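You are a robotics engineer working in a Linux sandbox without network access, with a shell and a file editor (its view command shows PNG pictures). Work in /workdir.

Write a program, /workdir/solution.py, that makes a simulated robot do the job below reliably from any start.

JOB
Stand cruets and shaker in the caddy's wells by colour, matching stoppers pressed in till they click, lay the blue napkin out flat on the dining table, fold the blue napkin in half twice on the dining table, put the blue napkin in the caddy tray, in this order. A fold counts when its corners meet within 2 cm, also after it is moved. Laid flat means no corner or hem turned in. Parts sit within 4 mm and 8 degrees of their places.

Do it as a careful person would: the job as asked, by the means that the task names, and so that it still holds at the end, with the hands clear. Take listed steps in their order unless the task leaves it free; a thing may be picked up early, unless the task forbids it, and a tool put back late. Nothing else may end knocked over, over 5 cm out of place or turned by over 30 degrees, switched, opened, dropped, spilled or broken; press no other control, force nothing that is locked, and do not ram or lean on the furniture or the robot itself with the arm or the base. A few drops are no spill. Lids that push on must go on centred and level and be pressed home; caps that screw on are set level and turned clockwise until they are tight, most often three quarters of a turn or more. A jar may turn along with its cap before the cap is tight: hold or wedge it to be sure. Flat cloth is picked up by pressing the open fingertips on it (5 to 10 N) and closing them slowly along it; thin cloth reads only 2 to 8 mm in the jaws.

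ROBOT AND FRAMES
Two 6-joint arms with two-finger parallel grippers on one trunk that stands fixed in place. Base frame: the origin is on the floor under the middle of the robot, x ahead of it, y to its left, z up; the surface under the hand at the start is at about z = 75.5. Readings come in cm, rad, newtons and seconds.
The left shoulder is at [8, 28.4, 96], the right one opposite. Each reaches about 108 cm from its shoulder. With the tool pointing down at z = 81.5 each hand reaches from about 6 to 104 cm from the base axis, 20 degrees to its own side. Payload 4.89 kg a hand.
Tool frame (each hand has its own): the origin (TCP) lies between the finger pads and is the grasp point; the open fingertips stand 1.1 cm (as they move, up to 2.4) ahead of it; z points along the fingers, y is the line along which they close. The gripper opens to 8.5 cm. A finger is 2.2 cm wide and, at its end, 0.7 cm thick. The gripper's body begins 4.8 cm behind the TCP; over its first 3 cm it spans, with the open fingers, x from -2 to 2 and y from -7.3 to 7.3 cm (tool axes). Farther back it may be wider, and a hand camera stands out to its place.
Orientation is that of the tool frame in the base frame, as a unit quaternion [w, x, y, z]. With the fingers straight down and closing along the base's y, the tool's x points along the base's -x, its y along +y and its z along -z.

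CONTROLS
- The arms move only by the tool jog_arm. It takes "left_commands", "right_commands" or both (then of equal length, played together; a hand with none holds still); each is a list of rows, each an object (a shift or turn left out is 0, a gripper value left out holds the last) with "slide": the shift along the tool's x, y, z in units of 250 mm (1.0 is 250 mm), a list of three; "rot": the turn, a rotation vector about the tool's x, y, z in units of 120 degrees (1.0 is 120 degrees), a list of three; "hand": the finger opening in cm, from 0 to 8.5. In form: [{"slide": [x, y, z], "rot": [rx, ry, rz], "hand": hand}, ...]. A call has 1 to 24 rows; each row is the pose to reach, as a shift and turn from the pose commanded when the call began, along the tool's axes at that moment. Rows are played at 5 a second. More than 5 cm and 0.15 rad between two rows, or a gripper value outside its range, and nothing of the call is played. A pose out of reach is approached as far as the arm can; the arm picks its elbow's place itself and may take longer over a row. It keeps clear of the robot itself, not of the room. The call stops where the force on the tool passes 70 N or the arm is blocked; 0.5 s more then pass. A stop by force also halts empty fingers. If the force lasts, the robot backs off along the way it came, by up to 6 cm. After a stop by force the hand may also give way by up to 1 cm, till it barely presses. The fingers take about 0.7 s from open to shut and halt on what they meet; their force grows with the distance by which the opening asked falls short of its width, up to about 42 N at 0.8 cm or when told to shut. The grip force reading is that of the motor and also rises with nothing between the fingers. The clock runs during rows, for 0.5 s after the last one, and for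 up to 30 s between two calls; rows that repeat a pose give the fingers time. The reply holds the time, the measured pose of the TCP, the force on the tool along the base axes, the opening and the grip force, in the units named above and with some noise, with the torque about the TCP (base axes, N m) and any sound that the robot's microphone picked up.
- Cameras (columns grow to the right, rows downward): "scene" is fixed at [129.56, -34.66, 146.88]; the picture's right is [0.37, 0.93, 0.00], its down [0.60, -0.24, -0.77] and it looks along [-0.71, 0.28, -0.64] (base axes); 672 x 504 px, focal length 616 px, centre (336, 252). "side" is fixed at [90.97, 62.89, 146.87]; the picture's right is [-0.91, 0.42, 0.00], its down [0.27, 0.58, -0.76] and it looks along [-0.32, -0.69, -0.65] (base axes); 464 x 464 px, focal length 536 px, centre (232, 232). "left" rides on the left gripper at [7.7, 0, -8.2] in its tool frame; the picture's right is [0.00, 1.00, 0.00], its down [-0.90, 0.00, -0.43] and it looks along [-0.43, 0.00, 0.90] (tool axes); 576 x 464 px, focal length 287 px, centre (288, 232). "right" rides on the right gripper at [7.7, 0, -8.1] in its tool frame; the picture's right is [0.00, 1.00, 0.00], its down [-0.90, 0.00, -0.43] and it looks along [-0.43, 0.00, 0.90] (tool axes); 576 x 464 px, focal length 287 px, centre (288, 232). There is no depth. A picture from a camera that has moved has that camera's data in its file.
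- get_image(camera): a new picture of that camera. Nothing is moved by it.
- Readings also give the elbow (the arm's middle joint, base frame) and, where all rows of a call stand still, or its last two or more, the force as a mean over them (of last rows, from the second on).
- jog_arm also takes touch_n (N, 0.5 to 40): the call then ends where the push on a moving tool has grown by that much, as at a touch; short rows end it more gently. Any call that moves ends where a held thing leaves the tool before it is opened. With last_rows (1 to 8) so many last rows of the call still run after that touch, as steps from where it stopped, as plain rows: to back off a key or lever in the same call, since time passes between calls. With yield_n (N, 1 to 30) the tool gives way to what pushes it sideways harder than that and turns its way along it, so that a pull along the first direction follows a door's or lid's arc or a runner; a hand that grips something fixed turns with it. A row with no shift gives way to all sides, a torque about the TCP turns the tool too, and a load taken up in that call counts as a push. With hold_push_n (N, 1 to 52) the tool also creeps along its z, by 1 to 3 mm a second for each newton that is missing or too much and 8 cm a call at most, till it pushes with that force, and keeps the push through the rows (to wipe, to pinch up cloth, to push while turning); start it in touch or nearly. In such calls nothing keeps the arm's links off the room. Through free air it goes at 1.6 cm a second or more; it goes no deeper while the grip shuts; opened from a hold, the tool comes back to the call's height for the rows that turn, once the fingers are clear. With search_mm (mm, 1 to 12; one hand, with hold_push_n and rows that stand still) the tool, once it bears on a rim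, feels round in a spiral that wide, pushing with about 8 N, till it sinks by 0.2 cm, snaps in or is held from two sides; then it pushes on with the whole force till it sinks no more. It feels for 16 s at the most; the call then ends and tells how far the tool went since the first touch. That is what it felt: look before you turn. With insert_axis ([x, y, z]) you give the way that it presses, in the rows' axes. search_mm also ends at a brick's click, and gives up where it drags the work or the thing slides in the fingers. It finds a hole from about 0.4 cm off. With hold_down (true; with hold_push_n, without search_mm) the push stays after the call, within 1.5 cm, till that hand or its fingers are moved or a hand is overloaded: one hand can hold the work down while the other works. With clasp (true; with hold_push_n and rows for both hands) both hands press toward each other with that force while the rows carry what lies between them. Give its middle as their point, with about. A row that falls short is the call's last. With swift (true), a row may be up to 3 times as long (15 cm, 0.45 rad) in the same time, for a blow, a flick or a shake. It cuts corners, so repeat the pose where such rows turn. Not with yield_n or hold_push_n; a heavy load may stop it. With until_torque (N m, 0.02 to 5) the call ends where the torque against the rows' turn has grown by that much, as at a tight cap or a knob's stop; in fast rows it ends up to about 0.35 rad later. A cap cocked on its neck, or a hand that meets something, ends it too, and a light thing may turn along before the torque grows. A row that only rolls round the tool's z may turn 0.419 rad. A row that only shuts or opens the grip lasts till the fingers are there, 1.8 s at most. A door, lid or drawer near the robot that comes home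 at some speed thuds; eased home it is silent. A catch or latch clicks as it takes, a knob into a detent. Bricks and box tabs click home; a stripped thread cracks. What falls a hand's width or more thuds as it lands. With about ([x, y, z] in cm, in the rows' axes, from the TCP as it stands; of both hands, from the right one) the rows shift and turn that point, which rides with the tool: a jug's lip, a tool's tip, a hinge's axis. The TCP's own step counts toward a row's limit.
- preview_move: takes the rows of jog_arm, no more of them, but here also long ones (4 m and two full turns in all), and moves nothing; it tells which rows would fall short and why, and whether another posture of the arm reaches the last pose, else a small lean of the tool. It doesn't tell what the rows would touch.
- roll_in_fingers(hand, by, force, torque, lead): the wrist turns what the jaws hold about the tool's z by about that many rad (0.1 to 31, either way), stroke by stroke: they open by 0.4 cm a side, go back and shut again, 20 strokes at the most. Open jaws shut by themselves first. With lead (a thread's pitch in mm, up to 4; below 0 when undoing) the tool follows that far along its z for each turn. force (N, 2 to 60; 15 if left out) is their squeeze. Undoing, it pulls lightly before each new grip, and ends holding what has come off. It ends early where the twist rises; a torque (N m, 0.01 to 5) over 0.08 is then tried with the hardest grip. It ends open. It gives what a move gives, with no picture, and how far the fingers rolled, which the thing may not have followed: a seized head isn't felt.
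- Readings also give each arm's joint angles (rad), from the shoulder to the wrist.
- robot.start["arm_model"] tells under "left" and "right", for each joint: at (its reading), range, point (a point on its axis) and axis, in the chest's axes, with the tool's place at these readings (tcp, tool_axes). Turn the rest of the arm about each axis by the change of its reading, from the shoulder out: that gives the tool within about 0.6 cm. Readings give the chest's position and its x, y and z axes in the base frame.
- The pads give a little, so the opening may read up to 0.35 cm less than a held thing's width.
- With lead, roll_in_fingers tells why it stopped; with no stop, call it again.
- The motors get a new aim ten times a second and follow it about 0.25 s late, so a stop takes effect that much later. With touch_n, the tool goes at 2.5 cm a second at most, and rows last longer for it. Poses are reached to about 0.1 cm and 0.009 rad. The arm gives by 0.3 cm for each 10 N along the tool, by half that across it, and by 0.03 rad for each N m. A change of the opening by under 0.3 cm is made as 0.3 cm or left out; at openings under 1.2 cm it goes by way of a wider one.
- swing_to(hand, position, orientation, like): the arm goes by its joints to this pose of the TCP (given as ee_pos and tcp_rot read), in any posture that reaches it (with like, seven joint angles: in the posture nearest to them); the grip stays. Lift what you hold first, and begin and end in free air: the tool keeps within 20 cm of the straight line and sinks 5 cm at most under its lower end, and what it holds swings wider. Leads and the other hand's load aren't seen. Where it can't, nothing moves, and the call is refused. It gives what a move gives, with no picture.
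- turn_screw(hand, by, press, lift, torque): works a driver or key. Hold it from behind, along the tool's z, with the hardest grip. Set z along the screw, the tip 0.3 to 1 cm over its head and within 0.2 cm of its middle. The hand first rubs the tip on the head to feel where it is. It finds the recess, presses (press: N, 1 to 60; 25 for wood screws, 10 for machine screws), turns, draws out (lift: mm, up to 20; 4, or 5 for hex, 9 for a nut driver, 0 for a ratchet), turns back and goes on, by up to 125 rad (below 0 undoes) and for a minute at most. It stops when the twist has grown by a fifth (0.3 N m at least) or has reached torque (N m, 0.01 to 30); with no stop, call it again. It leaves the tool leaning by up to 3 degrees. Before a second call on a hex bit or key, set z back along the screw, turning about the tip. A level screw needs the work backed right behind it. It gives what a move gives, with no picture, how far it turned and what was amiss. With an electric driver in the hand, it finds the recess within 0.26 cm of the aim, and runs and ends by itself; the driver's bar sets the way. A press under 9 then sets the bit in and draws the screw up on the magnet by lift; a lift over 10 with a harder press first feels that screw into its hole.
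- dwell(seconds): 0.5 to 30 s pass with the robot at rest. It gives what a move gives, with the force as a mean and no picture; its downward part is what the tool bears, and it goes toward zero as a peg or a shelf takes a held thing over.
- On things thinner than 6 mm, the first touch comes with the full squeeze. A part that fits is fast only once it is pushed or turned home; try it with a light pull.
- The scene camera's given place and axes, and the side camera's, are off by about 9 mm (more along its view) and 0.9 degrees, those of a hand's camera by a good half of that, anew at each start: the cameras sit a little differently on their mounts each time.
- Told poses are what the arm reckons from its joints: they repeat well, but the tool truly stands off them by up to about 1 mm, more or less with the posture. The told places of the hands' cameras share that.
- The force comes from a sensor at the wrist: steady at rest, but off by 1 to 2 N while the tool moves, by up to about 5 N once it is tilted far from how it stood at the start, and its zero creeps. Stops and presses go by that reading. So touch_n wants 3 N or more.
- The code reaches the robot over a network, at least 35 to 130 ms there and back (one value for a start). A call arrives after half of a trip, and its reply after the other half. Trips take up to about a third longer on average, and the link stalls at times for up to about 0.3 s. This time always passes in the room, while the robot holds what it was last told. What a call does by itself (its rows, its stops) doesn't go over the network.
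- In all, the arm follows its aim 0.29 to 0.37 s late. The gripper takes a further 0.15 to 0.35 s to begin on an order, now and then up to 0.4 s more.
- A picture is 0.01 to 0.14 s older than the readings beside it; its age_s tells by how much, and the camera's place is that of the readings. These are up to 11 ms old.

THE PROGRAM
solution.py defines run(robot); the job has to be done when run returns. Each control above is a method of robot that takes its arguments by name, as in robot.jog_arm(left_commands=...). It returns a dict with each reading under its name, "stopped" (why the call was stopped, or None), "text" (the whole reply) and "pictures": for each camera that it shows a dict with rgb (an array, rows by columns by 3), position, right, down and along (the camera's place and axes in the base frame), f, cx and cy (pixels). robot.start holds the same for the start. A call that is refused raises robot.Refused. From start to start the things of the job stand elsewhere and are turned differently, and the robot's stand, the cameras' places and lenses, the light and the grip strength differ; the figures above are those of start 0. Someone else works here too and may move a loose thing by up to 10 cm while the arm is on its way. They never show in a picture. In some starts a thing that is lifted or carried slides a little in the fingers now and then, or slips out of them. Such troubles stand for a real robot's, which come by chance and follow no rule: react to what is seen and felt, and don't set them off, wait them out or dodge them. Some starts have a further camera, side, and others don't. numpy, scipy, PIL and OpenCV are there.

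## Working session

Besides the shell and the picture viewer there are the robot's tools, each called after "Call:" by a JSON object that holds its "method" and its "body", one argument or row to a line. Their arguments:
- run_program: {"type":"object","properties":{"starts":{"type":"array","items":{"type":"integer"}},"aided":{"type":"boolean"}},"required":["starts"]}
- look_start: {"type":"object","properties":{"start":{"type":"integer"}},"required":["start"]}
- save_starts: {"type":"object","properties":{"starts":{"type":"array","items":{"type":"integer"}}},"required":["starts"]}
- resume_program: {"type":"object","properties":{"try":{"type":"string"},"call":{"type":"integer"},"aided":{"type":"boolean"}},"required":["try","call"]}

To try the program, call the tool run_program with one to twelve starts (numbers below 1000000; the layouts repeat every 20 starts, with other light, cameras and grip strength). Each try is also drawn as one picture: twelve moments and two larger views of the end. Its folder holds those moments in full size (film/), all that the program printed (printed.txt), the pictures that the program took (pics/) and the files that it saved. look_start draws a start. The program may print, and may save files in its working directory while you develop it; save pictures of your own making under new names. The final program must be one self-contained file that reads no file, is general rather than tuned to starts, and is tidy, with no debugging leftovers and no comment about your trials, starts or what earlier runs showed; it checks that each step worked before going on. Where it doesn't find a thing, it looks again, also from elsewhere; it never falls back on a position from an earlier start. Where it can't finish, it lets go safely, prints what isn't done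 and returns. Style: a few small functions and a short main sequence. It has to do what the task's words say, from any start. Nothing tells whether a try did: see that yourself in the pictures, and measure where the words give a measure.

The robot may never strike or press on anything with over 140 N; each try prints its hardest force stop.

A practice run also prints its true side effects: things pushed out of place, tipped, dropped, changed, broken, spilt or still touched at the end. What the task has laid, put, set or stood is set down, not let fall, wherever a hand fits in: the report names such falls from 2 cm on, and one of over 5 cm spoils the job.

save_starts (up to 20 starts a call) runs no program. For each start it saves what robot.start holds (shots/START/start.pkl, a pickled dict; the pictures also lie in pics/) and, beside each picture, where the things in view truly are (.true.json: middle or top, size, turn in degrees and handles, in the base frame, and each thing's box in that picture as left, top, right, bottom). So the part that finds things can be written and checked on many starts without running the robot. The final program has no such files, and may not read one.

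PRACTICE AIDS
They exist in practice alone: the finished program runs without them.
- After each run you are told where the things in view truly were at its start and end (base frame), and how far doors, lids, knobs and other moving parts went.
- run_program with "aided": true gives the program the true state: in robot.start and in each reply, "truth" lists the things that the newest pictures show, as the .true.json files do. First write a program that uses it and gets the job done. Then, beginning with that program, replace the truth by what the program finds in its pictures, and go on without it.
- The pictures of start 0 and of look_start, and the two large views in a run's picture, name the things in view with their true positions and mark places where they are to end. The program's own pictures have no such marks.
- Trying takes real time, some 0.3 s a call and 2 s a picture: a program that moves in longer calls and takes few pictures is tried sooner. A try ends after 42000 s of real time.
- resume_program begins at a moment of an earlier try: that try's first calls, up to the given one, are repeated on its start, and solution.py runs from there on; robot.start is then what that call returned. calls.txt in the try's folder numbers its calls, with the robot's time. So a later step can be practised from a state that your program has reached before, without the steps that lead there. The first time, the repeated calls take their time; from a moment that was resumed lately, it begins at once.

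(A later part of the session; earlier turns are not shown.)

```bash
cd /workdir; cat src/a_base.py src/b_find.py
```

```text
"""Fills the caddy's wells, stoppers the cruets, then lays out, folds and stows the napkin.

Lengths are in cm and angles in degrees. Heights count from the table top, and a hand's place
is that of its shut fingertips.
"""
from collections import namedtuple
from contextlib import suppress
from functools import partial
from itertools import cycle

import cv2
import numpy as np
from scipy.ndimage import gaussian_filter1d, maximum_filter1d, minimum_filter1d
from scipy.optimize import least_squares, linear_sum_assignment
from scipy.spatial.transform import Rotation

# ---- The robot and its cameras ----

TABLE_Z = 75.5
TIP = 2.3
HANDS = ('left', 'right')
SIDE = {'left': 1, 'right': -1}
OTHER = {'left': 'right', 'right': 'left'}
ARM_BASE = {'left': np.array([6.0, 42.0]), 'right': np.array([6.0, -42.0])}
OPEN, SHUT, THIN, FIRM = 8.5, 0.0, 0.09, 0.175
UPRIGHT = (0, 0)
BLANK = (120, 65, 35)

Aim = namedtuple('Aim', 'xy z yaw lean grip', defaults=[None] * 5)


class Trouble(Exception):
    """A step did not work out."""


def require(condition, complaint):
    if not condition:
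        raise Trouble(complaint)


def unit(degrees):
    return np.array([np.cos(np.radians(degrees)), np.sin(np.radians(degrees))])


def bearing(v):
    return np.degrees(np.arctan2(v[1], v[0]))


def length(v):
    return np.linalg.norm(v, axis=-1)


def wrapped(degrees, period=360):
    return (degrees + period / 2) % period - period / 2


def ramp(values, zero, one):
    return np.clip((values - zero) / (one - zero), 0, 1)


def at_height(xy, z):
    xy = np.asarray(xy, float)
    return np.concatenate([xy, np.full(xy.shape[:-1] + (1,), z)], -1)


def grid(centre, half, cell):
    offsets = np.arange(-round(half / cell), round(half / cell) + 1) * cell
    return np.asarray(centre) + np.stack(np.meshgrid(offsets, offsets, indexing='ij'), -1)


class Box(namedtuple('Box', 'xy heading half top', defaults=[(0, 0), 0])):
    """A rectangle on the table, with its own axes and its height."""

    def outer(self, local):
        return self.xy + np.asarray(local) @ [unit(self.heading), unit(self.heading + 90)]

    def inner(self, xy):
        return (np.asarray(xy) - self.xy) @ [unit(-self.heading), unit(90 - self.heading)]

    def gap(self, xy):
        """How far places lie outside of it; inside, this is below zero."""
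        over = abs(self.inner(xy)) - self.half
        return length(np.maximum(over, 0)) + np.minimum(over.max(-1), 0)


def setback(opening):
    """How far the fingertips draw back as they open."""
    return TIP - np.interp(opening, [0, 2.5, 4, 6, 8.5], [2.38, 2.37, 2.26, 1.89, 1.07])


def tool_rotation(yaw, lean):
    """The tool points down, turned by yaw, with its top tipped toward lean."""
    tipped = Rotation.from_rotvec([-lean[1], lean[0], 0], degrees=True)
    return tipped * Rotation.from_euler('yz', [180, yaw], degrees=True)


def stooped(hand, pose):
    """The pose with the tool leaning toward or away from its arm as far as it takes to reach it."""
    pose = pose.copy()
    for _ in range(40):
        wrist = pose[:3] + tool_rotation(0, pose[4:]).apply([0, 0, -26.5])
        inward = ARM_BASE[hand] - wrist[:2]
        if np.hypot(length(inward) - 10.7, wrist[2] - 20.5) > 80.5:
            pose[4:] += unit(bearing(inward))
        elif length(inward) < 27.2:
            pose[4:] -= unit(bearing(inward))
        else:
            break
    return pose


class Bot:
    """The robot with its latest readings and the corrections of its hand cameras."""

    def __init__(self, robot):
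        self.robot = robot
        self.state = dict(robot.start)
        self.mount = {camera: np.zeros(6) for camera in (*HANDS, 'scene')}
        self.heard = ''

    def rotation(self, hand):
        return Rotation.from_quat(np.roll(self.state[hand + '_tcp_rot'], -1))

    def position(self, hand):
        return self.state[hand + '_ee_pos'] + self.rotation(hand).apply([0, 0, TIP]) - (0, 0, TABLE_Z)

    def place(self, hand):
        return self.position(hand)[:2]

    def height(self, hand):
        return self.position(hand)[2]

    def opening(self, hand):
        return self.state[hand + '_grip_width']

    def force(self, hand):
        return np.array(self.state[hand + '_ft_force'], float)

    def posture(self, hand):
        """x, y, z, yaw and lean of a tool, the yaw within the wrist's range."""
        rotation = self.rotation(hand)
        up = rotation.apply([0, 0, -1])
        lean = unit(bearing(up)) * np.degrees(np.arctan2(length(up[:2]), up[2]))
        yaw = -(tool_rotation(0, lean).inv() * rotation).as_euler('zyx', degrees=True)[0]
        return np.r_[self.position(hand), wrapped(yaw + 30 * SIDE[hand]) - 30 * SIDE[hand], lean]

    def row(self, hand, pose, grip):
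        back = self.rotation(hand).inv()
        turn = back * tool_rotation(pose[3], pose[4:])
        slide = back.apply(pose[:3] - self.position(hand)) + (0, 0, TIP) - turn.apply([0, 0, TIP])
        row = {'slide': (slide / 25).tolist(), 'rot': (turn.as_rotvec(degrees=True) / 120).tolist()}
        return row if grip is None else {**row, 'hand': float(grip)}

    def steps(self, paths, step):
        """Cuts the hands' ways from aim to aim into poses and grips that they play together."""
        last = {hand: self.posture(hand) for hand in paths}
        goals = {hand: pose.copy() for hand, pose in last.items()}
        steps = {hand: [] for hand in paths}
        for aims in zip(*paths.values()):
            for goal, aim in zip(goals.values(), aims):
                for part, value in zip((slice(2), 2, 3, slice(4, 6)), aim):
                    goal[part] = goal[part] if value is None else value
            legs = {hand: stooped(hand, goals[hand]) - last[hand] for hand in paths}
            count = int(max(max(length(leg[:3]) / step, (abs(leg[3]) + length(leg[4:])) / 7.5)
                            for leg in legs.values())) + 1
            for hand, aim in zip(paths, aims):
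                steps[hand] += [(last[hand] + legs[hand] * (k + 1) / count, aim.grip) for k in range(count)]
                last[hand] = last[hand] + legs[hand]
        return steps

    def move(self, paths, step=4.0, **options):
        """Takes each hand through its aims; returns whether a touch or a press ended that early."""
        steps = self.steps(paths, step)
        for first in range(0, len(next(iter(steps.values()))), 24):
            played = {hand: steps[hand][first:first + 24] for hand in paths}
            rows = {hand + '_commands': [self.row(hand, *each) for each in played[hand]] for hand in paths}
            try:
                reply = self.robot.jog_arm(**rows, **options)
            except self.robot.Refused as refusal:
                raise Trouble(f'a move was refused: {refusal}')
            self.state.update(reply)
            self.heard += reply.get('heard') or ''
            if reply['stopped']:
                require(options and 'left the tool' not in reply['stopped'], reply['stopped'])
                return True
            lag = max(length(self.position(hand) - played[hand][-1][0][:3]) for hand in paths)
            require(lag < 2 or 'hold_push_n' in options, 'an arm did not get to where it was sent')
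        return False

    def go(self, hand, *aims, **options):
        return self.move({hand: aims}, **options)

    def wait(self, seconds):
        self.state.update(self.robot.dwell(seconds=seconds))

    def view(self, camera):
        reply = self.robot.get_image(camera=camera)
        self.state.update(reply)
        view = View(reply['pictures'][camera], self.mount[camera])
        if camera in HANDS:
            view.hide_fingers(self.position(camera), self.rotation(camera), self.opening(camera))
        return view


class View:
    """A picture and its camera, corrected by a shift and a turn in the camera's own axes."""

    def __init__(self, picture, mount):
        self.picture, self.rgb, self.masked = picture, picture['rgb'], picture['rgb'].copy()
        axes = np.array([picture['right'], picture['down'], picture['along']], float).T
        self.eye = picture['position'] + axes @ mount[:3] - (0, 0, TABLE_Z)
        self.axes = axes @ Rotation.from_rotvec(mount[3:]).as_matrix()
        self.f, self.centre = picture['f'], np.array([picture['cx'], picture['cy']]) - 0.5

    def hide_fingers(self, position, rotation, opening):
        """Paints over the camera's own hand in the masked copy of the picture."""
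        gap, tip = opening / 2 - 0.3, 0.3 - setback(opening)
        for side in (1, -1):
            box = [(x, side * y, z) for x in (-1.6, 1.6)
                   for y, z in ((gap, tip), (gap + 1.8, tip), (gap + 3.5, -3.8), (8, -6.3), (min(gap, 2), -6.3))]
            hull = cv2.convexHull(np.int32(self.pixels(position + rotation.apply(box))))
            cv2.fillConvexPoly(self.masked, hull, BLANK)

    def pixels(self, points):
        local = (points - self.eye) @ self.axes
        return self.centre + self.f * local[..., :2] / np.maximum(local[..., 2:], 1e-3)

    def on_plane(self, pixels, z):
        rays = at_height((pixels - self.centre) / self.f, 1.0) @ self.axes.T
        return (self.eye + rays * (z - self.eye[2]) / rays[..., 2:])[..., :2]

    def sample(self, points, image=None):
        u, v = np.moveaxis(self.pixels(points).astype(np.float32), -1, 0)
        return cv2.remap(self.rgb if image is None else image, u, v, cv2.INTER_LINEAR, borderValue=BLANK)


# ---- Finding things in pictures ----

# A shape: (height, radius) from the foot up, the span that has the part's colour, the circles
# that show on its top, and the tilts at which it can rest on a flat end and on its side.
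Shape = namedtuple('Shape', 'outline coloured rims standing lying')
CRUET = Shape(((0, 1.9), (5.4, 1.9), (6.6, 1.15), (8.0, 1.1)), (0, 8.0), (1.1, 0.68), (0,), (90,))
SHAKER = Shape(((0, 1.9), (4.1, 1.9), (5.0, 1.35), (5.9, 1.35), (6.4, 0.9)), (0, 5.0), (0.9,), (0,), (90,))
STOPPER = Shape(((0, 0.65), (0.8, 0.65), (0.81, 1.1), (1.75, 1.1), (2.0, 0.92)), (0.8, 2.0), (0.92,),
                (0, 180), (63, 90))

Part = namedtuple('Part', 'name shape colour')
BOTTLES = (Part('soy cruet', CRUET, 'black'), Part('chili cruet', CRUET, 'red'),
           Part('vinegar cruet', CRUET, 'white'), Part('sesame shaker', SHAKER, 'green'))
STOPPERS = tuple(Part(f'{part.colour} stopper', STOPPER, part.colour) for part in BOTTLES if part.shape is CRUET)

# The caddy, in the axes of its tray: a row of four wells stands ahead of the tray.
FLOOR, RIM, WALL = 0.6, 3.0, 0.8
TRAY_HALF = np.array([9.3, 10.0])
WELLS = np.array([(13.3, 5.2 * k) for k in (-1.5, -0.5, 0.5, 1.5)])
RING = (2.0, 2.3)

WORKSPACE = Box(np.array([70.0, 0.0]), 0, np.array([35, 65]))

Sighting = namedtuple('Sighting', 'score xy tilt heading')
Cloth = namedtuple('Cloth', 'xy outline')


def likeness(image, colour):
    """How much each pixel looks like the colour, from 0 to 1."""
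    red, green, blue = np.moveaxis(cv2.GaussianBlur(image.astype(np.float32), (0, 0), 1), -1, 0)
    light = np.maximum(np.maximum(red, green), blue)
    warm = (red - blue) / (light + 12)
    if colour == 'red':
        hue = (green - blue) / np.maximum(red - blue, 1)
        return ramp(hue, 0.24, 0.14) * ramp((red - green) / (light + 12), 0.2, 0.4)
    if colour == 'green':
        return ramp((green - np.maximum(red, blue)) / (light + 12), -0.05, 0.08)
    if colour == 'blue':
        return ramp(-warm, 0.05, 0.2)
    if colour == 'yellow':
        return ramp((green - blue) / (light + 12), 0.35, 0.5) * ramp(green / (red + 1), 0.68, 0.76)
    grey = ramp(warm, 0.42, 0.22) * ramp(warm, -0.25, -0.1) * ramp((green - red) / (light + 12), 0.15, 0.08)
    if colour == 'white':
        return grey * ramp(light, 90, 140)
    dark = ramp(light, 65, 45) * ramp(green / (light + 1), 0.45, 0.6) * (warm > -0.1)
    return np.maximum(grey * ramp(light, 140, 90), dark)


def edges(image, floor):
    """Edge strength and doubled edge direction as complex numbers of size up to 1."""
    down, across = np.gradient(cv2.GaussianBlur(image.astype(np.float32), (0, 0), 1.1), axis=(0, 1))
    doubled = np.atleast_3d((down + 1j * across) ** 2).sum(2)
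    size = np.sqrt(np.abs(doubled))
    return doubled / (size * (size + floor) + 1e-9)


def correlate(image, kernel):
    return sum(cv2.filter2D(part(image).astype(np.float32), -1, part(kernel).astype(np.float32),
                            borderType=cv2.BORDER_CONSTANT) for part in (np.real, np.imag))


def peak(scores):
    return np.unravel_index(np.argmax(scores), scores.shape)


def find_circles(view, near, z, radii, reach, cell=0.04):
    """Score and centre of the best set of level, concentric circles at height z."""
    points = grid(near, reach + max(radii) + 0.3, cell)
    offsets = grid((0, 0), max(radii) + 0.2, cell) @ [1, 1j]
    weights = sum(np.exp(-0.5 * ((abs(offsets) - radius) / (1.5 * cell)) ** 2) for radius in radii)
    kernel = weights / weights.sum() * np.exp(2j * np.angle(offsets))
    scores = correlate(edges(16 * np.sqrt(view.sample(at_height(points, z))), 150 * cell), kernel)
    best = peak(scores * (length(points - near) <= reach))
    return scores[best], points[best]


def height_of(shape):
    return shape.outline[-1][0]


def radius_of(shape):
    return max(radius for _, radius in shape.outline)


def middle_height(shape, tilt):
    """How high the middle of a part lies above what it rests on."""
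    up, out = np.cos(np.radians(tilt)), np.sin(np.radians(tilt))
    return max(radius * out - (h - height_of(shape) / 2) * up for h, radius in shape.outline)


def draw(view, shape, middle, tilt, heading, plane, cell):
    """Shades of the part's faces, and its coloured area, as seen on a level grid of points."""
    frame = Rotation.from_euler('yz', [tilt, heading], degrees=True)
    ring = unit(np.arange(0, 360, 15)).T
    shades, paint = np.zeros((2,) + plane.shape[:2], np.float32)

    def fill(circles, shade, coloured):
        points = middle + frame.apply(np.vstack([at_height(ring * r, h - height_of(shape) / 2) for h, r in circles]))
        flat = (view.on_plane(view.pixels(points), plane[0, 0, 2]) - plane[0, 0, :2]) / cell
        hull = cv2.convexHull(np.int32(16 * flat[:, ::-1]))
        cv2.fillConvexPoly(shades, hull, shade, shift=4)
        cv2.fillConvexPoly(paint, hull, float(coloured), shift=4)

    sections = list(zip(shape.outline, shape.outline[1:]))
    top_in_view = frame.apply([0, 0, 1]) @ (view.eye - middle) > 0
    for low, high in sections if top_in_view else sections[::-1]:
        coloured = shape.coloured[0] <= low[0] and high[0] <= shape.coloured[1]
        fill([low, high], 1.0 if coloured else 2.0, coloured)
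    for k, radius in enumerate(shape.rims if top_in_view else ()):
        fill([(height_of(shape), radius)], 2.0 - k, k == 0 and shape is not SHAKER)
    return shades, paint


def match(view, shape, colour, place, floor, poses):
    """Which of the poses best explains the colour and the edges about a place."""
    cell, size = (0.07, 3.2) if shape is STOPPER else (0.14, 8.5)
    plane = at_height(grid(place, size, cell), floor + shape.outline[0][1])
    like, seen = likeness(view.sample(plane, view.masked), colour), edges(16 * np.sqrt(view.sample(plane)), 4)
    pixels, close = view.pixels(plane), length(plane[..., :2] - place) < 0.3 * size
    sightings = []
    for tilt, heading in poses:
        z = floor + middle_height(shape, tilt)
        middle = at_height(view.on_plane(pixels[len(pixels) // 2, len(pixels) // 2], z), z)
        shades, paint = draw(view, shape, middle, tilt, heading, plane, cell)
        wide, narrow = (cv2.dilate(np.float32(shades > 0), np.ones((n, n))) for n in (11, 3))
        lines = edges(shades, 0.1)
        contrast = correlate(like, paint / paint.sum() - (wide - narrow) / (wide - narrow).sum())
        scores = np.sqrt(ramp(contrast, 0, 1)) * correlate(seen, lines / abs(lines).sum()) * close
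        sightings.append(Sighting(scores.max(), view.on_plane(pixels[peak(scores)], z), tilt, heading))
    return max(sightings, key=lambda sighting: sighting.score)


def candidates(view, shape, colour, near, reach, floor):
    """Places within reach of near where the colour stands out at the part's size."""
    cell, radius = 0.2, radius_of(shape)
    points = grid(near, reach + 4, cell)
    like = likeness(view.sample(at_height(points, floor + shape.outline[0][1]), view.masked), colour)
    blobs = cv2.GaussianBlur(like, (0, 0), 0.7 * radius / cell) - cv2.GaussianBlur(like, (0, 0), 1.6 * radius / cell)
    blobs *= (blobs == cv2.dilate(blobs, np.ones((9, 9)))) * (length(points - near) < reach + 3)
    return points[blobs > 0.05][np.argsort(-blobs[blobs > 0.05])[:8]]


def spot_part(part, floor_at, allowed, view, near, reach):
    """The part's most likely pose in the picture: standing, lying or on its head."""
    def best_pose(place, floor, step):
        poses = [(tilt, 0) for tilt in part.shape.standing]
        poses += [(tilt, heading) for tilt in part.shape.lying for heading in range(-180, 180, step)]
        return match(view, part.shape, part.colour, place, floor, poses)

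    rough = [best_pose(place, floor_at(place), 30)
             for place in candidates(view, part.shape, part.colour, near, reach, floor_at(near))]
    best = max((each for each in rough if allowed(view, each.xy)), key=lambda each: each.score, default=None)
    if best is None or best.score < 0.1:
        return None
    floor = floor_at(best.xy)
    middle = at_height(best.xy, floor + middle_height(part.shape, best.tilt))
    best = best_pose(view.on_plane(view.pixels(middle), floor + part.shape.outline[0][1]), floor, 10)
    if best.tilt == 0:
        score, xy = find_circles(view, best.xy, floor + height_of(part.shape), part.shape.rims, 0.4)
        best = best._replace(xy=xy) if score > 0.2 else best
    return best if best.score > 0.19 else None


def match_caddy(view, near, reach, headings, cell, hidden):
    """Score and tray of the best fit of the caddy's walls and rings to the picture's edges.

    Rings that do not show score as much as hidden.
    """
    points = grid(near, reach + 19, cell)
    seen = edges(16 * np.sqrt(view.sample(at_height(points, RIM))), 4)
    fits = []
    for heading in headings:
        local = Box(np.zeros(2), heading).inner(grid((0, 0), 19, cell))
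        walls = abs((abs(local) - TRAY_HALF).max(-1) - WALL / 2) - WALL / 2
        rings = abs(length(local[:, :, None] - WELLS).min(-1) - np.mean(RING)) - np.ptp(RING) / 2
        scores = 1.0 * (length(points - near) <= reach)
        for gaps, least in ((walls, 0), (rings, hidden)):
            lines = edges(ramp(gaps, cell / 2, -cell / 2), 0.1)
            scores *= np.sqrt(np.maximum(correlate(seen, lines / abs(lines).sum()), least))
        fits.append((scores.max(), Box(points[peak(scores)], heading, TRAY_HALF + WALL, RIM)))
    return max(fits, key=lambda fit: fit[0])


def spot_caddy(view, near, reach, headings=range(-180, 180, 4), hidden=0.0):
    _, rough = match_caddy(view, near, reach, headings, 0.3, hidden)
    score, caddy = match_caddy(view, rough.xy, 1.5, rough.heading + np.arange(-4, 4.1, 0.5), 0.12, hidden)
    return caddy if score > 0.27 else None


def well_colours(view, caddy):
    """Which well has which colour."""
    rings = caddy.outer(WELLS)[:, None] + np.mean(RING) * unit(np.arange(0, 360, 6)).T
    likes = [view.sample(at_height(rings, RIM - 0.2), likeness(view.rgb, part.colour)).mean(1) for part in BOTTLES]
    return {part.colour: WELLS[k] for part, k in zip(BOTTLES, linear_sum_assignment(likes, maximize=True)[1])}


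def largest_patch(mask, points):
    """The outline of the largest patch of a mask over a grid of points; empty if there is none."""
    patches = cv2.morphologyEx(np.uint8(mask & (WORKSPACE.gap(points) < 0)), cv2.MORPH_OPEN, np.ones((3, 3)))
    contours = cv2.findContours(patches, cv2.RETR_EXTERNAL, cv2.CHAIN_APPROX_NONE)[0]
    if not contours:
        return np.zeros((0, 2))
    columns, rows = max(contours, key=cv2.contourArea)[:, 0].T
    return points[rows, columns]


def area(outline):
    return cv2.contourArea(np.float32(outline)) if len(outline) else 0.0


def box_of(outline, top=0):
    """The smallest rectangle round an outline, heading most nearly along x."""
    turned = Box(np.zeros(2), wrapped(cv2.minAreaRect(np.float32(outline))[2], 90))
    low, high = turned.inner(outline).min(0), turned.inner(outline).max(0)
    return Box(turned.outer((low + high) / 2), turned.heading, (high - low) / 2, top)


def spot_drying_tray(view, near, reach):
    points = grid(near, reach + 17, 0.2)
    outline = largest_patch(likeness(view.sample(at_height(points, 1.0), view.masked), 'yellow') > 0.5, points)
    return box_of(outline, 1.1) if area(outline) > 150 else None


def spot_napkin(view, near, reach):
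    """The napkin's outline, anticlockwise, a point each millimetre, taken half way up the edge's blur."""
    points = grid(near, reach + 18, 0.1)
    image = view.sample(at_height(points, 0.2), view.masked).astype(np.float32)
    rough = np.uint8(likeness(image, 'blue') > 0.5)
    blueness = cv2.GaussianBlur(image[..., 2] - image[..., 0], (0, 0), 1.5)
    inside, outside = (cv2.erode(mask, np.ones((9, 9))).astype(np.float32) for mask in (rough, 1 - rough))
    cloth, ground = (cv2.GaussianBlur(blueness * mask, (0, 0), 8) / (cv2.GaussianBlur(mask, (0, 0), 8) + 1e-6)
                     for mask in (inside, outside))
    outline = largest_patch((inside > 0) | (outside == 0) & (blueness > (cloth + ground) / 2), points)
    if area(outline) < 60:
        return None
    outline = gaussian_filter1d(outline, 1.5, axis=0, mode='wrap')
    outline = outline if cv2.contourArea(np.float32(outline), True) > 0 else outline[::-1]
    way = np.cumsum(length(outline - np.roll(outline, 1, 0)))
    outline = np.stack([np.interp(np.arange(0, way[-1], 0.1), way, part) for part in outline.T], -1)
    return Cloth(outline.mean(0), outline)
```

```bash
cd /workdir; cat src/c_survey.py src/d_parts.py
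```

```text
# ---- Looking round the table ----

LOOKOUTS = np.array([(x, y) for x in (55, 72, 89) for y in range(-54, 55, 18)], float)


class Table:
    """What is known of the table: its near edge and where the things on it are."""

    def __init__(self, caddy, drying_tray, napkin):
        self.caddy, self.drying_tray, self.napkin = caddy, drying_tray, napkin
        self.edge, self.wells, self.loose, self.seated = 0.0, {}, {}, []

    def well(self, part):
        return self.caddy.outer(self.wells[part.colour])

    def row_of_wells(self):
        return Box(self.caddy.outer(WELLS.mean(0)), self.caddy.heading, np.ptp(WELLS, axis=0) / 2 + 3, RIM)

    def holders(self):
        return [self.caddy, self.row_of_wells(), self.drying_tray]

    def floor(self, xy):
        return FLOOR - 0.05 if min(box.gap(xy) for box in self.holders()) < 0 else 0.0

    def parts(self):
        seated = [Box(self.well(part), 0, (1.7, 1.7), FLOOR + height_of(CRUET) + 1.2) for part in self.seated]
        return [*self.loose.values(), *seated]

    def obstacles(self):
        return [*self.holders(), box_of(self.napkin.outline, 4), *self.parts()]

    def note(self, part, sighting):
        """Keeps the room that a loose part takes up."""
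        half = (height_of(part.shape) / 2 if sighting.tilt % 180 else radius_of(part.shape), radius_of(part.shape))
        top = self.floor(sighting.xy) + 2 * middle_height(part.shape, sighting.tilt)
        self.loose[part] = Box(sighting.xy, sighting.heading, half, top)


def hand_for(xy):
    """The right hand, which serves the caddy, wherever it reaches well."""
    return 'right' if length(xy - ARM_BASE['right']) < 82 or xy[1] < 0 else 'left'


def lift_clear(bot, hand):
    if bot.height(hand) < 14:
        bot.go(hand, Aim(z=15, lean=UPRIGHT))


def park(bot, *hands):
    for hand in hands:
        rest = np.array([55, 52 * SIDE[hand]])
        if length(bot.place(hand) - rest) > 1:
            lift_clear(bot, hand)
            bot.go(hand, Aim(rest, 22, 0, UPRIGHT, OPEN))


def look_aim(xy, height, yaw):
    """Where a hand's camera has a place in good view from so high above the table."""
    return Aim(xy + unit(yaw) * (7.7 - 0.24 * height), height - 10.5, yaw, UPRIGHT, OPEN)


def look(bot, hand, xy, height, yaw=0):
    aim = look_aim(xy, height, yaw)
    bot.go(hand, Aim(z=max(bot.height(hand), min(aim.z, 16)), lean=UPRIGHT), aim, Aim())
    return bot.view(hand)


def glimpse(bot, spot):
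    """Roughly where a thing is, by the first camera that shows it with the arms out of the way."""
    park(bot, *HANDS)
    seen = (spot(bot.view(camera), WORKSPACE.xy, 50) for camera in ('scene', *HANDS))
    return next(filter(None, seen), WORKSPACE).xy


def find(bot, spot, name, height, near=None):
    """Looks for a thing near a place, then all over the table, till looks from two sides agree on it."""
    near = glimpse(bot, spot) if near is None else near
    places, sightings = [near] * 3 + list(LOOKOUTS[np.argsort(length(LOOKOUTS - near))]), []
    hand = hand_for(near)
    for _, yaw in zip(range(len(places) + 6), cycle((-60, 0, 60))):
        place = places.pop(0) if places else near
        if length(place - near) > 3:
            hand, near = hand_for(place), place
        park(bot, OTHER[hand])
        found = spot(look(bot, hand, place, height, yaw), place, 13)
        if found and WORKSPACE.gap(found.xy) < 0:
            if any(length(found.xy - earlier.xy) < 0.035 * height for earlier in sightings[-2:]):
                return found
            sightings.append(found)
            places[:0] = [found.xy] * 2
    raise Trouble(f'the {name} was not found')


def follow_caddy(bot, table, hidden=0.0):
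    """Looks at the caddy from where the right hand is, or from higher up, till it is seen to stand still."""
    for _ in range(10):
        last = table.caddy
        seen = spot_caddy(bot.view('right'), last.xy, 12, last.heading + np.arange(-28, 29, 4), hidden)
        table.caddy = seen or last
        if seen is None:
            bot.go('right', Aim(z=min(bot.height('right') + 5, 30)), Aim())
        elif length(seen.xy - last.xy) < 0.4:
            return
        else:
            bot.wait(1)
    raise Trouble('the caddy was lost from sight')


def fit_mount(pictures, marks):
    """The camera's correction under which all pictures agree on the marks' places, and how well they do."""
    fit = np.r_[np.zeros(6), np.ravel([mark[0] for mark in marks])]
    for reach in (1.8, 0.5):
        seen = []
        for picture in pictures:
            view = View(picture, fit[:6])
            for k, (_, z, radii) in enumerate(marks):
                score, xy = find_circles(view, fit[6 + 2 * k:8 + 2 * k], z, radii, reach)
                seen += [(picture, k, view.pixels(at_height(xy, z)), z)] if score > 0.15 else []

        def misses(x):
            gaps = [View(picture, x[:6]).on_plane(pixel, z) - x[6 + 2 * k:8 + 2 * k] for picture, k, pixel, z in seen]
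            return np.r_[np.ravel(gaps) / 0.05, x[:3] / 0.5, x[3:6] / 0.009]

        fit = least_squares(misses, least_squares(misses, fit, loss='soft_l1').x, loss='cauchy').x
    return fit[:6], (abs(misses(fit)[:-6]) < 3).sum() / (2 * len(pictures) * len(marks))


def calibrate(bot, marks):
    """Finds how the hand cameras sit on their mounts from level circles (xy, z, radii) seen from several sides."""
    middles = [np.mean([mark[0] for mark in circles], 0) for circles in marks if circles]
    require(len(middles) == 2 and middles[0][1] - middles[1][1] > 35, 'each hand needs marks on its own side')
    pictures = {hand: [] for hand in HANDS}
    for shift, height, yaw in (((0, 0), 26, -90), ((0, 11), 34, 0), ((-5, -9), 26, 0), ((0, 0), 26, 90)):
        bot.move({hand: [look_aim(middle + shift, height, yaw), Aim()] for hand, middle in zip(pictures, middles)})
        for hand in pictures:
            pictures[hand].append(bot.view(hand).picture)
    for hand, circles in zip(pictures, marks):
        bot.mount[hand], agreement = fit_mount(pictures[hand], circles)
        require(agreement > 0.6, f'the {hand} camera could not be calibrated')


def feel_edge(bot, table):
    """Lowers the shut fingers in front of the table and feels for its edge."""
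    x, y = table.napkin.outline[:, 0].min() - 12, table.napkin.xy[1]
    for back in range(7, 22, 7):
        bot.go('right', Aim(z=max(bot.height('right'), 12)), Aim((x - back, y), 4, 90, UPRIGHT, SHUT))
        if not bot.go('right', Aim(z=-1.5), touch_n=4):
            touched = bot.go('right', Aim((x + 12, y)), step=0.4, touch_n=3)
            edge = bot.place('right')[0] + 0.7
            bot.go('right', Aim((edge - 3, y)), Aim(z=14))
            require(touched, "the table's edge was not felt")
            return edge
    raise Trouble("the table's edge was not found")


def survey(bot):
    """Finds the things of the job and the table's edge, and calibrates the hand cameras on the way."""
    table = Table(find(bot, spot_caddy, 'caddy', 36), find(bot, spot_drying_tray, 'drying tray', 38),
                  find(bot, spot_napkin, 'napkin', 40))
    table.edge = feel_edge(bot, table)
    tops = []
    for part in BOTTLES + STOPPERS:
        sighting = locate(bot, table, part, table.drying_tray.xy, 28)
        table.note(part, sighting)
        tops += [(sighting.xy, table.loose[part].top, part.shape.rims)] if sighting.tilt == 0 else []
    calibrate(bot, [tops, [(well, RIM, RING) for well in table.caddy.outer(WELLS)]])
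    table.caddy = find(bot, spot_caddy, 'caddy', 30, table.caddy.xy)
    table.wells = well_colours(bot.view(hand_for(table.caddy.xy)), table.caddy)
    return table


def locate(bot, table, part, near, height=22):
    """Finds a part on the table, where no well or other part lies in the line of sight."""
    taken = [*table.parts(), *(Box(well, 0, (1.2, 1.2), RIM) for well in table.caddy.outer(WELLS))]

    def allowed(view, xy):
        pixel = view.pixels(at_height(xy, 1.5))
        gaps = (box.gap(view.on_plane(pixel, z)) for box in taken for z in np.linspace(1.5, box.top, 5))
        return xy[0] > table.edge and min(gaps) > 0.6

    return find(bot, partial(spot_part, part, table.floor, allowed), part.name, height, near)


# ---- Cruets, shaker and stoppers ----

def free_spot(table):
    """A place that both hands reach with the tool upright, well clear of the things and of the table's edge."""
    places = grid((table.caddy.xy + table.drying_tray.xy) / 2, 24, 1).reshape(-1, 2)
    places = places[(length(places - ARM_BASE['left']) < 87) & (length(places - ARM_BASE['right']) < 80)]
    room = np.min([box.gap(places) for box in table.obstacles()], 0)
    inland = places[:, 0] - table.edge
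    return places[np.argmax(np.minimum(np.minimum(room, 6), inland - 5) + 0.1 * inland)]


def free_yaw(table, xy, opening, liked):
    """The yaw nearest to the liked one at which the open fingers have room on both sides of a place."""
    yaws = np.arange(-135, 136, 15)
    fingers = xy + np.multiply.outer((-1, 1), (opening / 2 + 0.7) * unit(yaws + 90).T)
    room = np.min([abs(box.gap(fingers)) for box in table.obstacles()], (0, 1))
    return yaws[np.argmax(np.minimum(room, 2.2) - abs(yaws - liked) / 500)]


def jaws_for(part):
    return 2 * radius_of(part.shape) + 2.2


def grasp(bot, hand, part, xy, z, yaw, lean=UPRIGHT):
    """Comes down on a part with care and shuts the fingers on it."""
    bot.go(hand, Aim(xy, max(z + 6, 11), yaw, lean, jaws_for(part)))
    bot.go(hand, Aim(z=z), touch_n=5)
    require(bot.height(hand) < z + 1.5, f'the fingers met something above the {part.name}')
    bot.go(hand, Aim(grip=SHUT))
    require(1 < bot.opening(hand) < 2 * radius_of(part.shape) + 0.4, f'the {part.name} is not in the fingers')


def pick(bot, table, hand, part, sighting, yaw, hold):
    """Grasps a part from above with the fingertips so high over what it rests on."""
    grasp(bot, hand, part, thick_end(part, sighting), table.floor(sighting.xy) + hold, yaw)


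def thick_end(part, sighting):
    """Where a part is grasped: its middle, but a lying stopper's head."""
    return sighting.xy + 0.35 * unit(sighting.heading) * (part.shape is STOPPER and sighting.tilt % 180 > 0)


def carry(bot, table, hand, route, yaw, hold, girth=2.6):
    """Takes what a hand holds along a route, just high enough to clear the things on it."""
    stops = [bot.place(hand), *route]
    way = np.vstack([np.linspace(a, b, int(length(b - a) / 2) + 2) for a, b in zip(stops, stops[1:])])
    tops = maximum_filter1d(np.max([box.top * (box.gap(way) < girth) for box in table.obstacles()], 0), 3)
    yaws = np.interp(range(len(way)), (0, len(way) - 1), (bot.posture(hand)[3], yaw))
    bot.go(hand, *(Aim(xy, top + hold + 3.2, turn, grip=SHUT) for xy, top, turn in zip(way, tops, yaws)), step=2.2)
    require(bot.opening(hand) > 1, 'what the hand carried has slipped out')


def open_and_rise(bot, hand, opening):
    bot.go(hand, Aim(grip=opening))
    bot.go(hand, Aim(z=max(bot.height(hand) + 3, 13)))


def set_down(bot, hand, part):
    """Lowers a part till it stands and lets go of it."""
    bot.go(hand, Aim(z=0.1, grip=SHUT), step=0.3, touch_n=3)
    open_and_rise(bot, hand, jaws_for(part))


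def shift(bot, table, hand, part, sighting):
    """Brings a part to a free spot; one that lies is turned so that its top points away from the robot."""
    if sighting.tilt % 180:
        yaw = sighting.heading if abs(sighting.heading) <= 135 else wrapped(sighting.heading, 180)
        end_yaw, hold, girth = np.clip(wrapped(yaw - sighting.heading), -135, 135), 0.3, 4.8
    else:
        yaw = end_yaw = free_yaw(table, sighting.xy, jaws_for(part), 0)
        hold, girth = 0.4 if part.shape is STOPPER else 1.6, 2.6
    pick(bot, table, hand, part, sighting, yaw, hold)
    carry(bot, table, hand, [free_spot(table)], end_yaw, hold, girth)
    set_down(bot, hand, part)


def tip_up(bot, part, sighting):
    """Grasps a lying part with the tool leaning over its top, and leans the tool back till the part stands."""
    way, turn = unit(sighting.heading), min(sighting.tilt, 90)
    low = 0.2 + 1.1 * unit(0.55 * turn)[1]
    grasp(bot, 'right', part, thick_end(part, sighting) - 0.3 * way, low, sighting.heading, 0.55 * turn * way)
    bot.go('right', Aim(z=height_of(part.shape) / 2 + 3, grip=SHUT), Aim(lean=-0.45 * turn * way, grip=SHUT), step=2)
    set_down(bot, 'right', part)


def lower_into(bot, xy, seat, margin):
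    """Lowers the right hand to a seat, feeling round for the hole if it stops short; returns whether it got in."""
    bot.go('right', Aim(xy, grip=SHUT))
    bot.go('right', Aim(z=seat - 0.6, grip=SHUT), step=0.3, touch_n=4)
    if bot.height('right') > seat + margin:
        bot.go('right', Aim(), Aim(), hold_push_n=8, search_mm=4)
    return seat - 0.5 < bot.height('right') < seat + margin and bot.opening('right') > 1


def press_home(bot, part):
    """Presses harder and harder till the stopper clicks."""
    for push in (15, 25, 35, 50):
        if 'snap' not in bot.heard:
            bot.go('right', *[Aim()] * 4, hold_push_n=push)
    bot.go('right', Aim(z=bot.height('right') - 0.03 * min(-bot.force('right')[2], 0)))
    if 'snap' not in bot.heard:
        print(f'The {part.name} is in its cruet, but gave no click.')


def seat_height(part):
    """How high the foot of a seated part is."""
    return FLOOR + (height_of(CRUET) - 0.8 if part.shape is STOPPER else 0)


def seat(bot, table, part, sighting):
    """Stands a bottle in its well or presses a stopper into its cruet; if it does not go in, it is put back."""
    stopper, yaw = part.shape is STOPPER, wrapped(table.caddy.heading + 45, 180) - 135
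    hold = 1.0 if stopper else RIM - FLOOR + 0.4
    pick(bot, table, 'right', part, sighting, free_yaw(table, sighting.xy, jaws_for(part), yaw), hold)
    carry(bot, table, 'right', [table.well(part) - 7 * unit(table.caddy.heading), table.well(part)], yaw, hold)
    follow_caddy(bot, table)
    while length(bot.place('right') - table.well(part)) > 1.5:
        bot.go('right', Aim(z=max(bot.height('right'), 14)), Aim(table.well(part)), Aim(), step=2.2)
        follow_caddy(bot, table)
    if stopper:
        score, mouth = find_circles(bot.view('right'), table.well(part), FLOOR + height_of(CRUET), CRUET.rims, 0.7)
        done = score > 0.15 and lower_into(bot, mouth, seat_height(part) + hold, 0.5)
    else:
        _, well = find_circles(bot.view('right'), table.well(part), RIM, RING, 0.2)
        done = lower_into(bot, well, seat_height(part) + hold, 1.5)
    if not done and 'snap' not in bot.heard:
        carry(bot, table, 'right', [free_spot(table)], yaw, hold + 1)
        set_down(bot, 'right', part)
        return
    if stopper:
        press_home(bot, part)
    open_and_rise(bot, 'right', 2 * radius_of(part.shape) + 1.4)
    table.seated.append(part)


def feel_seat(bot, table, part):
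    """Feels with the shut fingers whether a mishap has left a part in its seat; a stopper there is pressed home."""
    top = seat_height(part) + height_of(part.shape)
    bot.go('right', Aim(table.well(part), 14, wrapped(table.caddy.heading + 45, 180) - 135), Aim())
    follow_caddy(bot, table)
    bot.go('right', Aim(table.well(part), grip=SHUT), Aim(z=top + 2))
    bot.go('right', Aim(z=top - 1), step=0.3, touch_n=3)
    if abs(bot.height('right') - top) < 0.6:
        table.seated.append(part)
        if part.shape is STOPPER:
            press_home(bot, part)
    bot.go('right', Aim(z=14))


def advance(bot, table, hand, part, sighting):
    """The next move on a part's way from wherever and however it rests to its seat."""
    clear = min(box.gap(sighting.xy) for box in table.obstacles()) > 3
    if hand == 'right' and sighting.tilt == 0:
        seat(bot, table, part, sighting)
    elif hand == 'right' and clear and abs(sighting.heading) <= 30:
        tip_up(bot, part, sighting)
    else:
        shift(bot, table, hand, part, sighting)


def bring_home(bot, table, part):
    near = table.loose.pop(part).xy
    for _ in range(14):
        sighting = locate(bot, table, part, near)
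        hand, bot.heard = hand_for(sighting.xy), ''
        park(bot, OTHER[hand])
        try:
            advance(bot, table, hand, part, sighting)
        except Trouble:
            free_hand(bot, hand)
        near = bot.place(hand)
        if part not in table.seated and length(near - table.well(part)) < 6:
            feel_seat(bot, table, part)
        if part in table.seated:
            return
    raise Trouble(f'the {part.name} could not be seated')


def free_hand(bot, hand):
    """After a mishap: sets down what the hand may still hold, opens it and lifts it clear."""
    bot.wait(1.5)
    if bot.state[hand + '_grip_force'] > 15 and bot.opening(hand) > THIN:
        bot.go(hand, Aim(z=0.1), touch_n=3)
    open_and_rise(bot, hand, min(bot.opening(hand) + 2, OPEN))


def fill_wells(bot, table):
    for parts in (BOTTLES, STOPPERS):
        for part in sorted(parts, key=lambda each: length(table.loose[each].xy - table.caddy.xy)):
            bring_home(bot, table, part)
```

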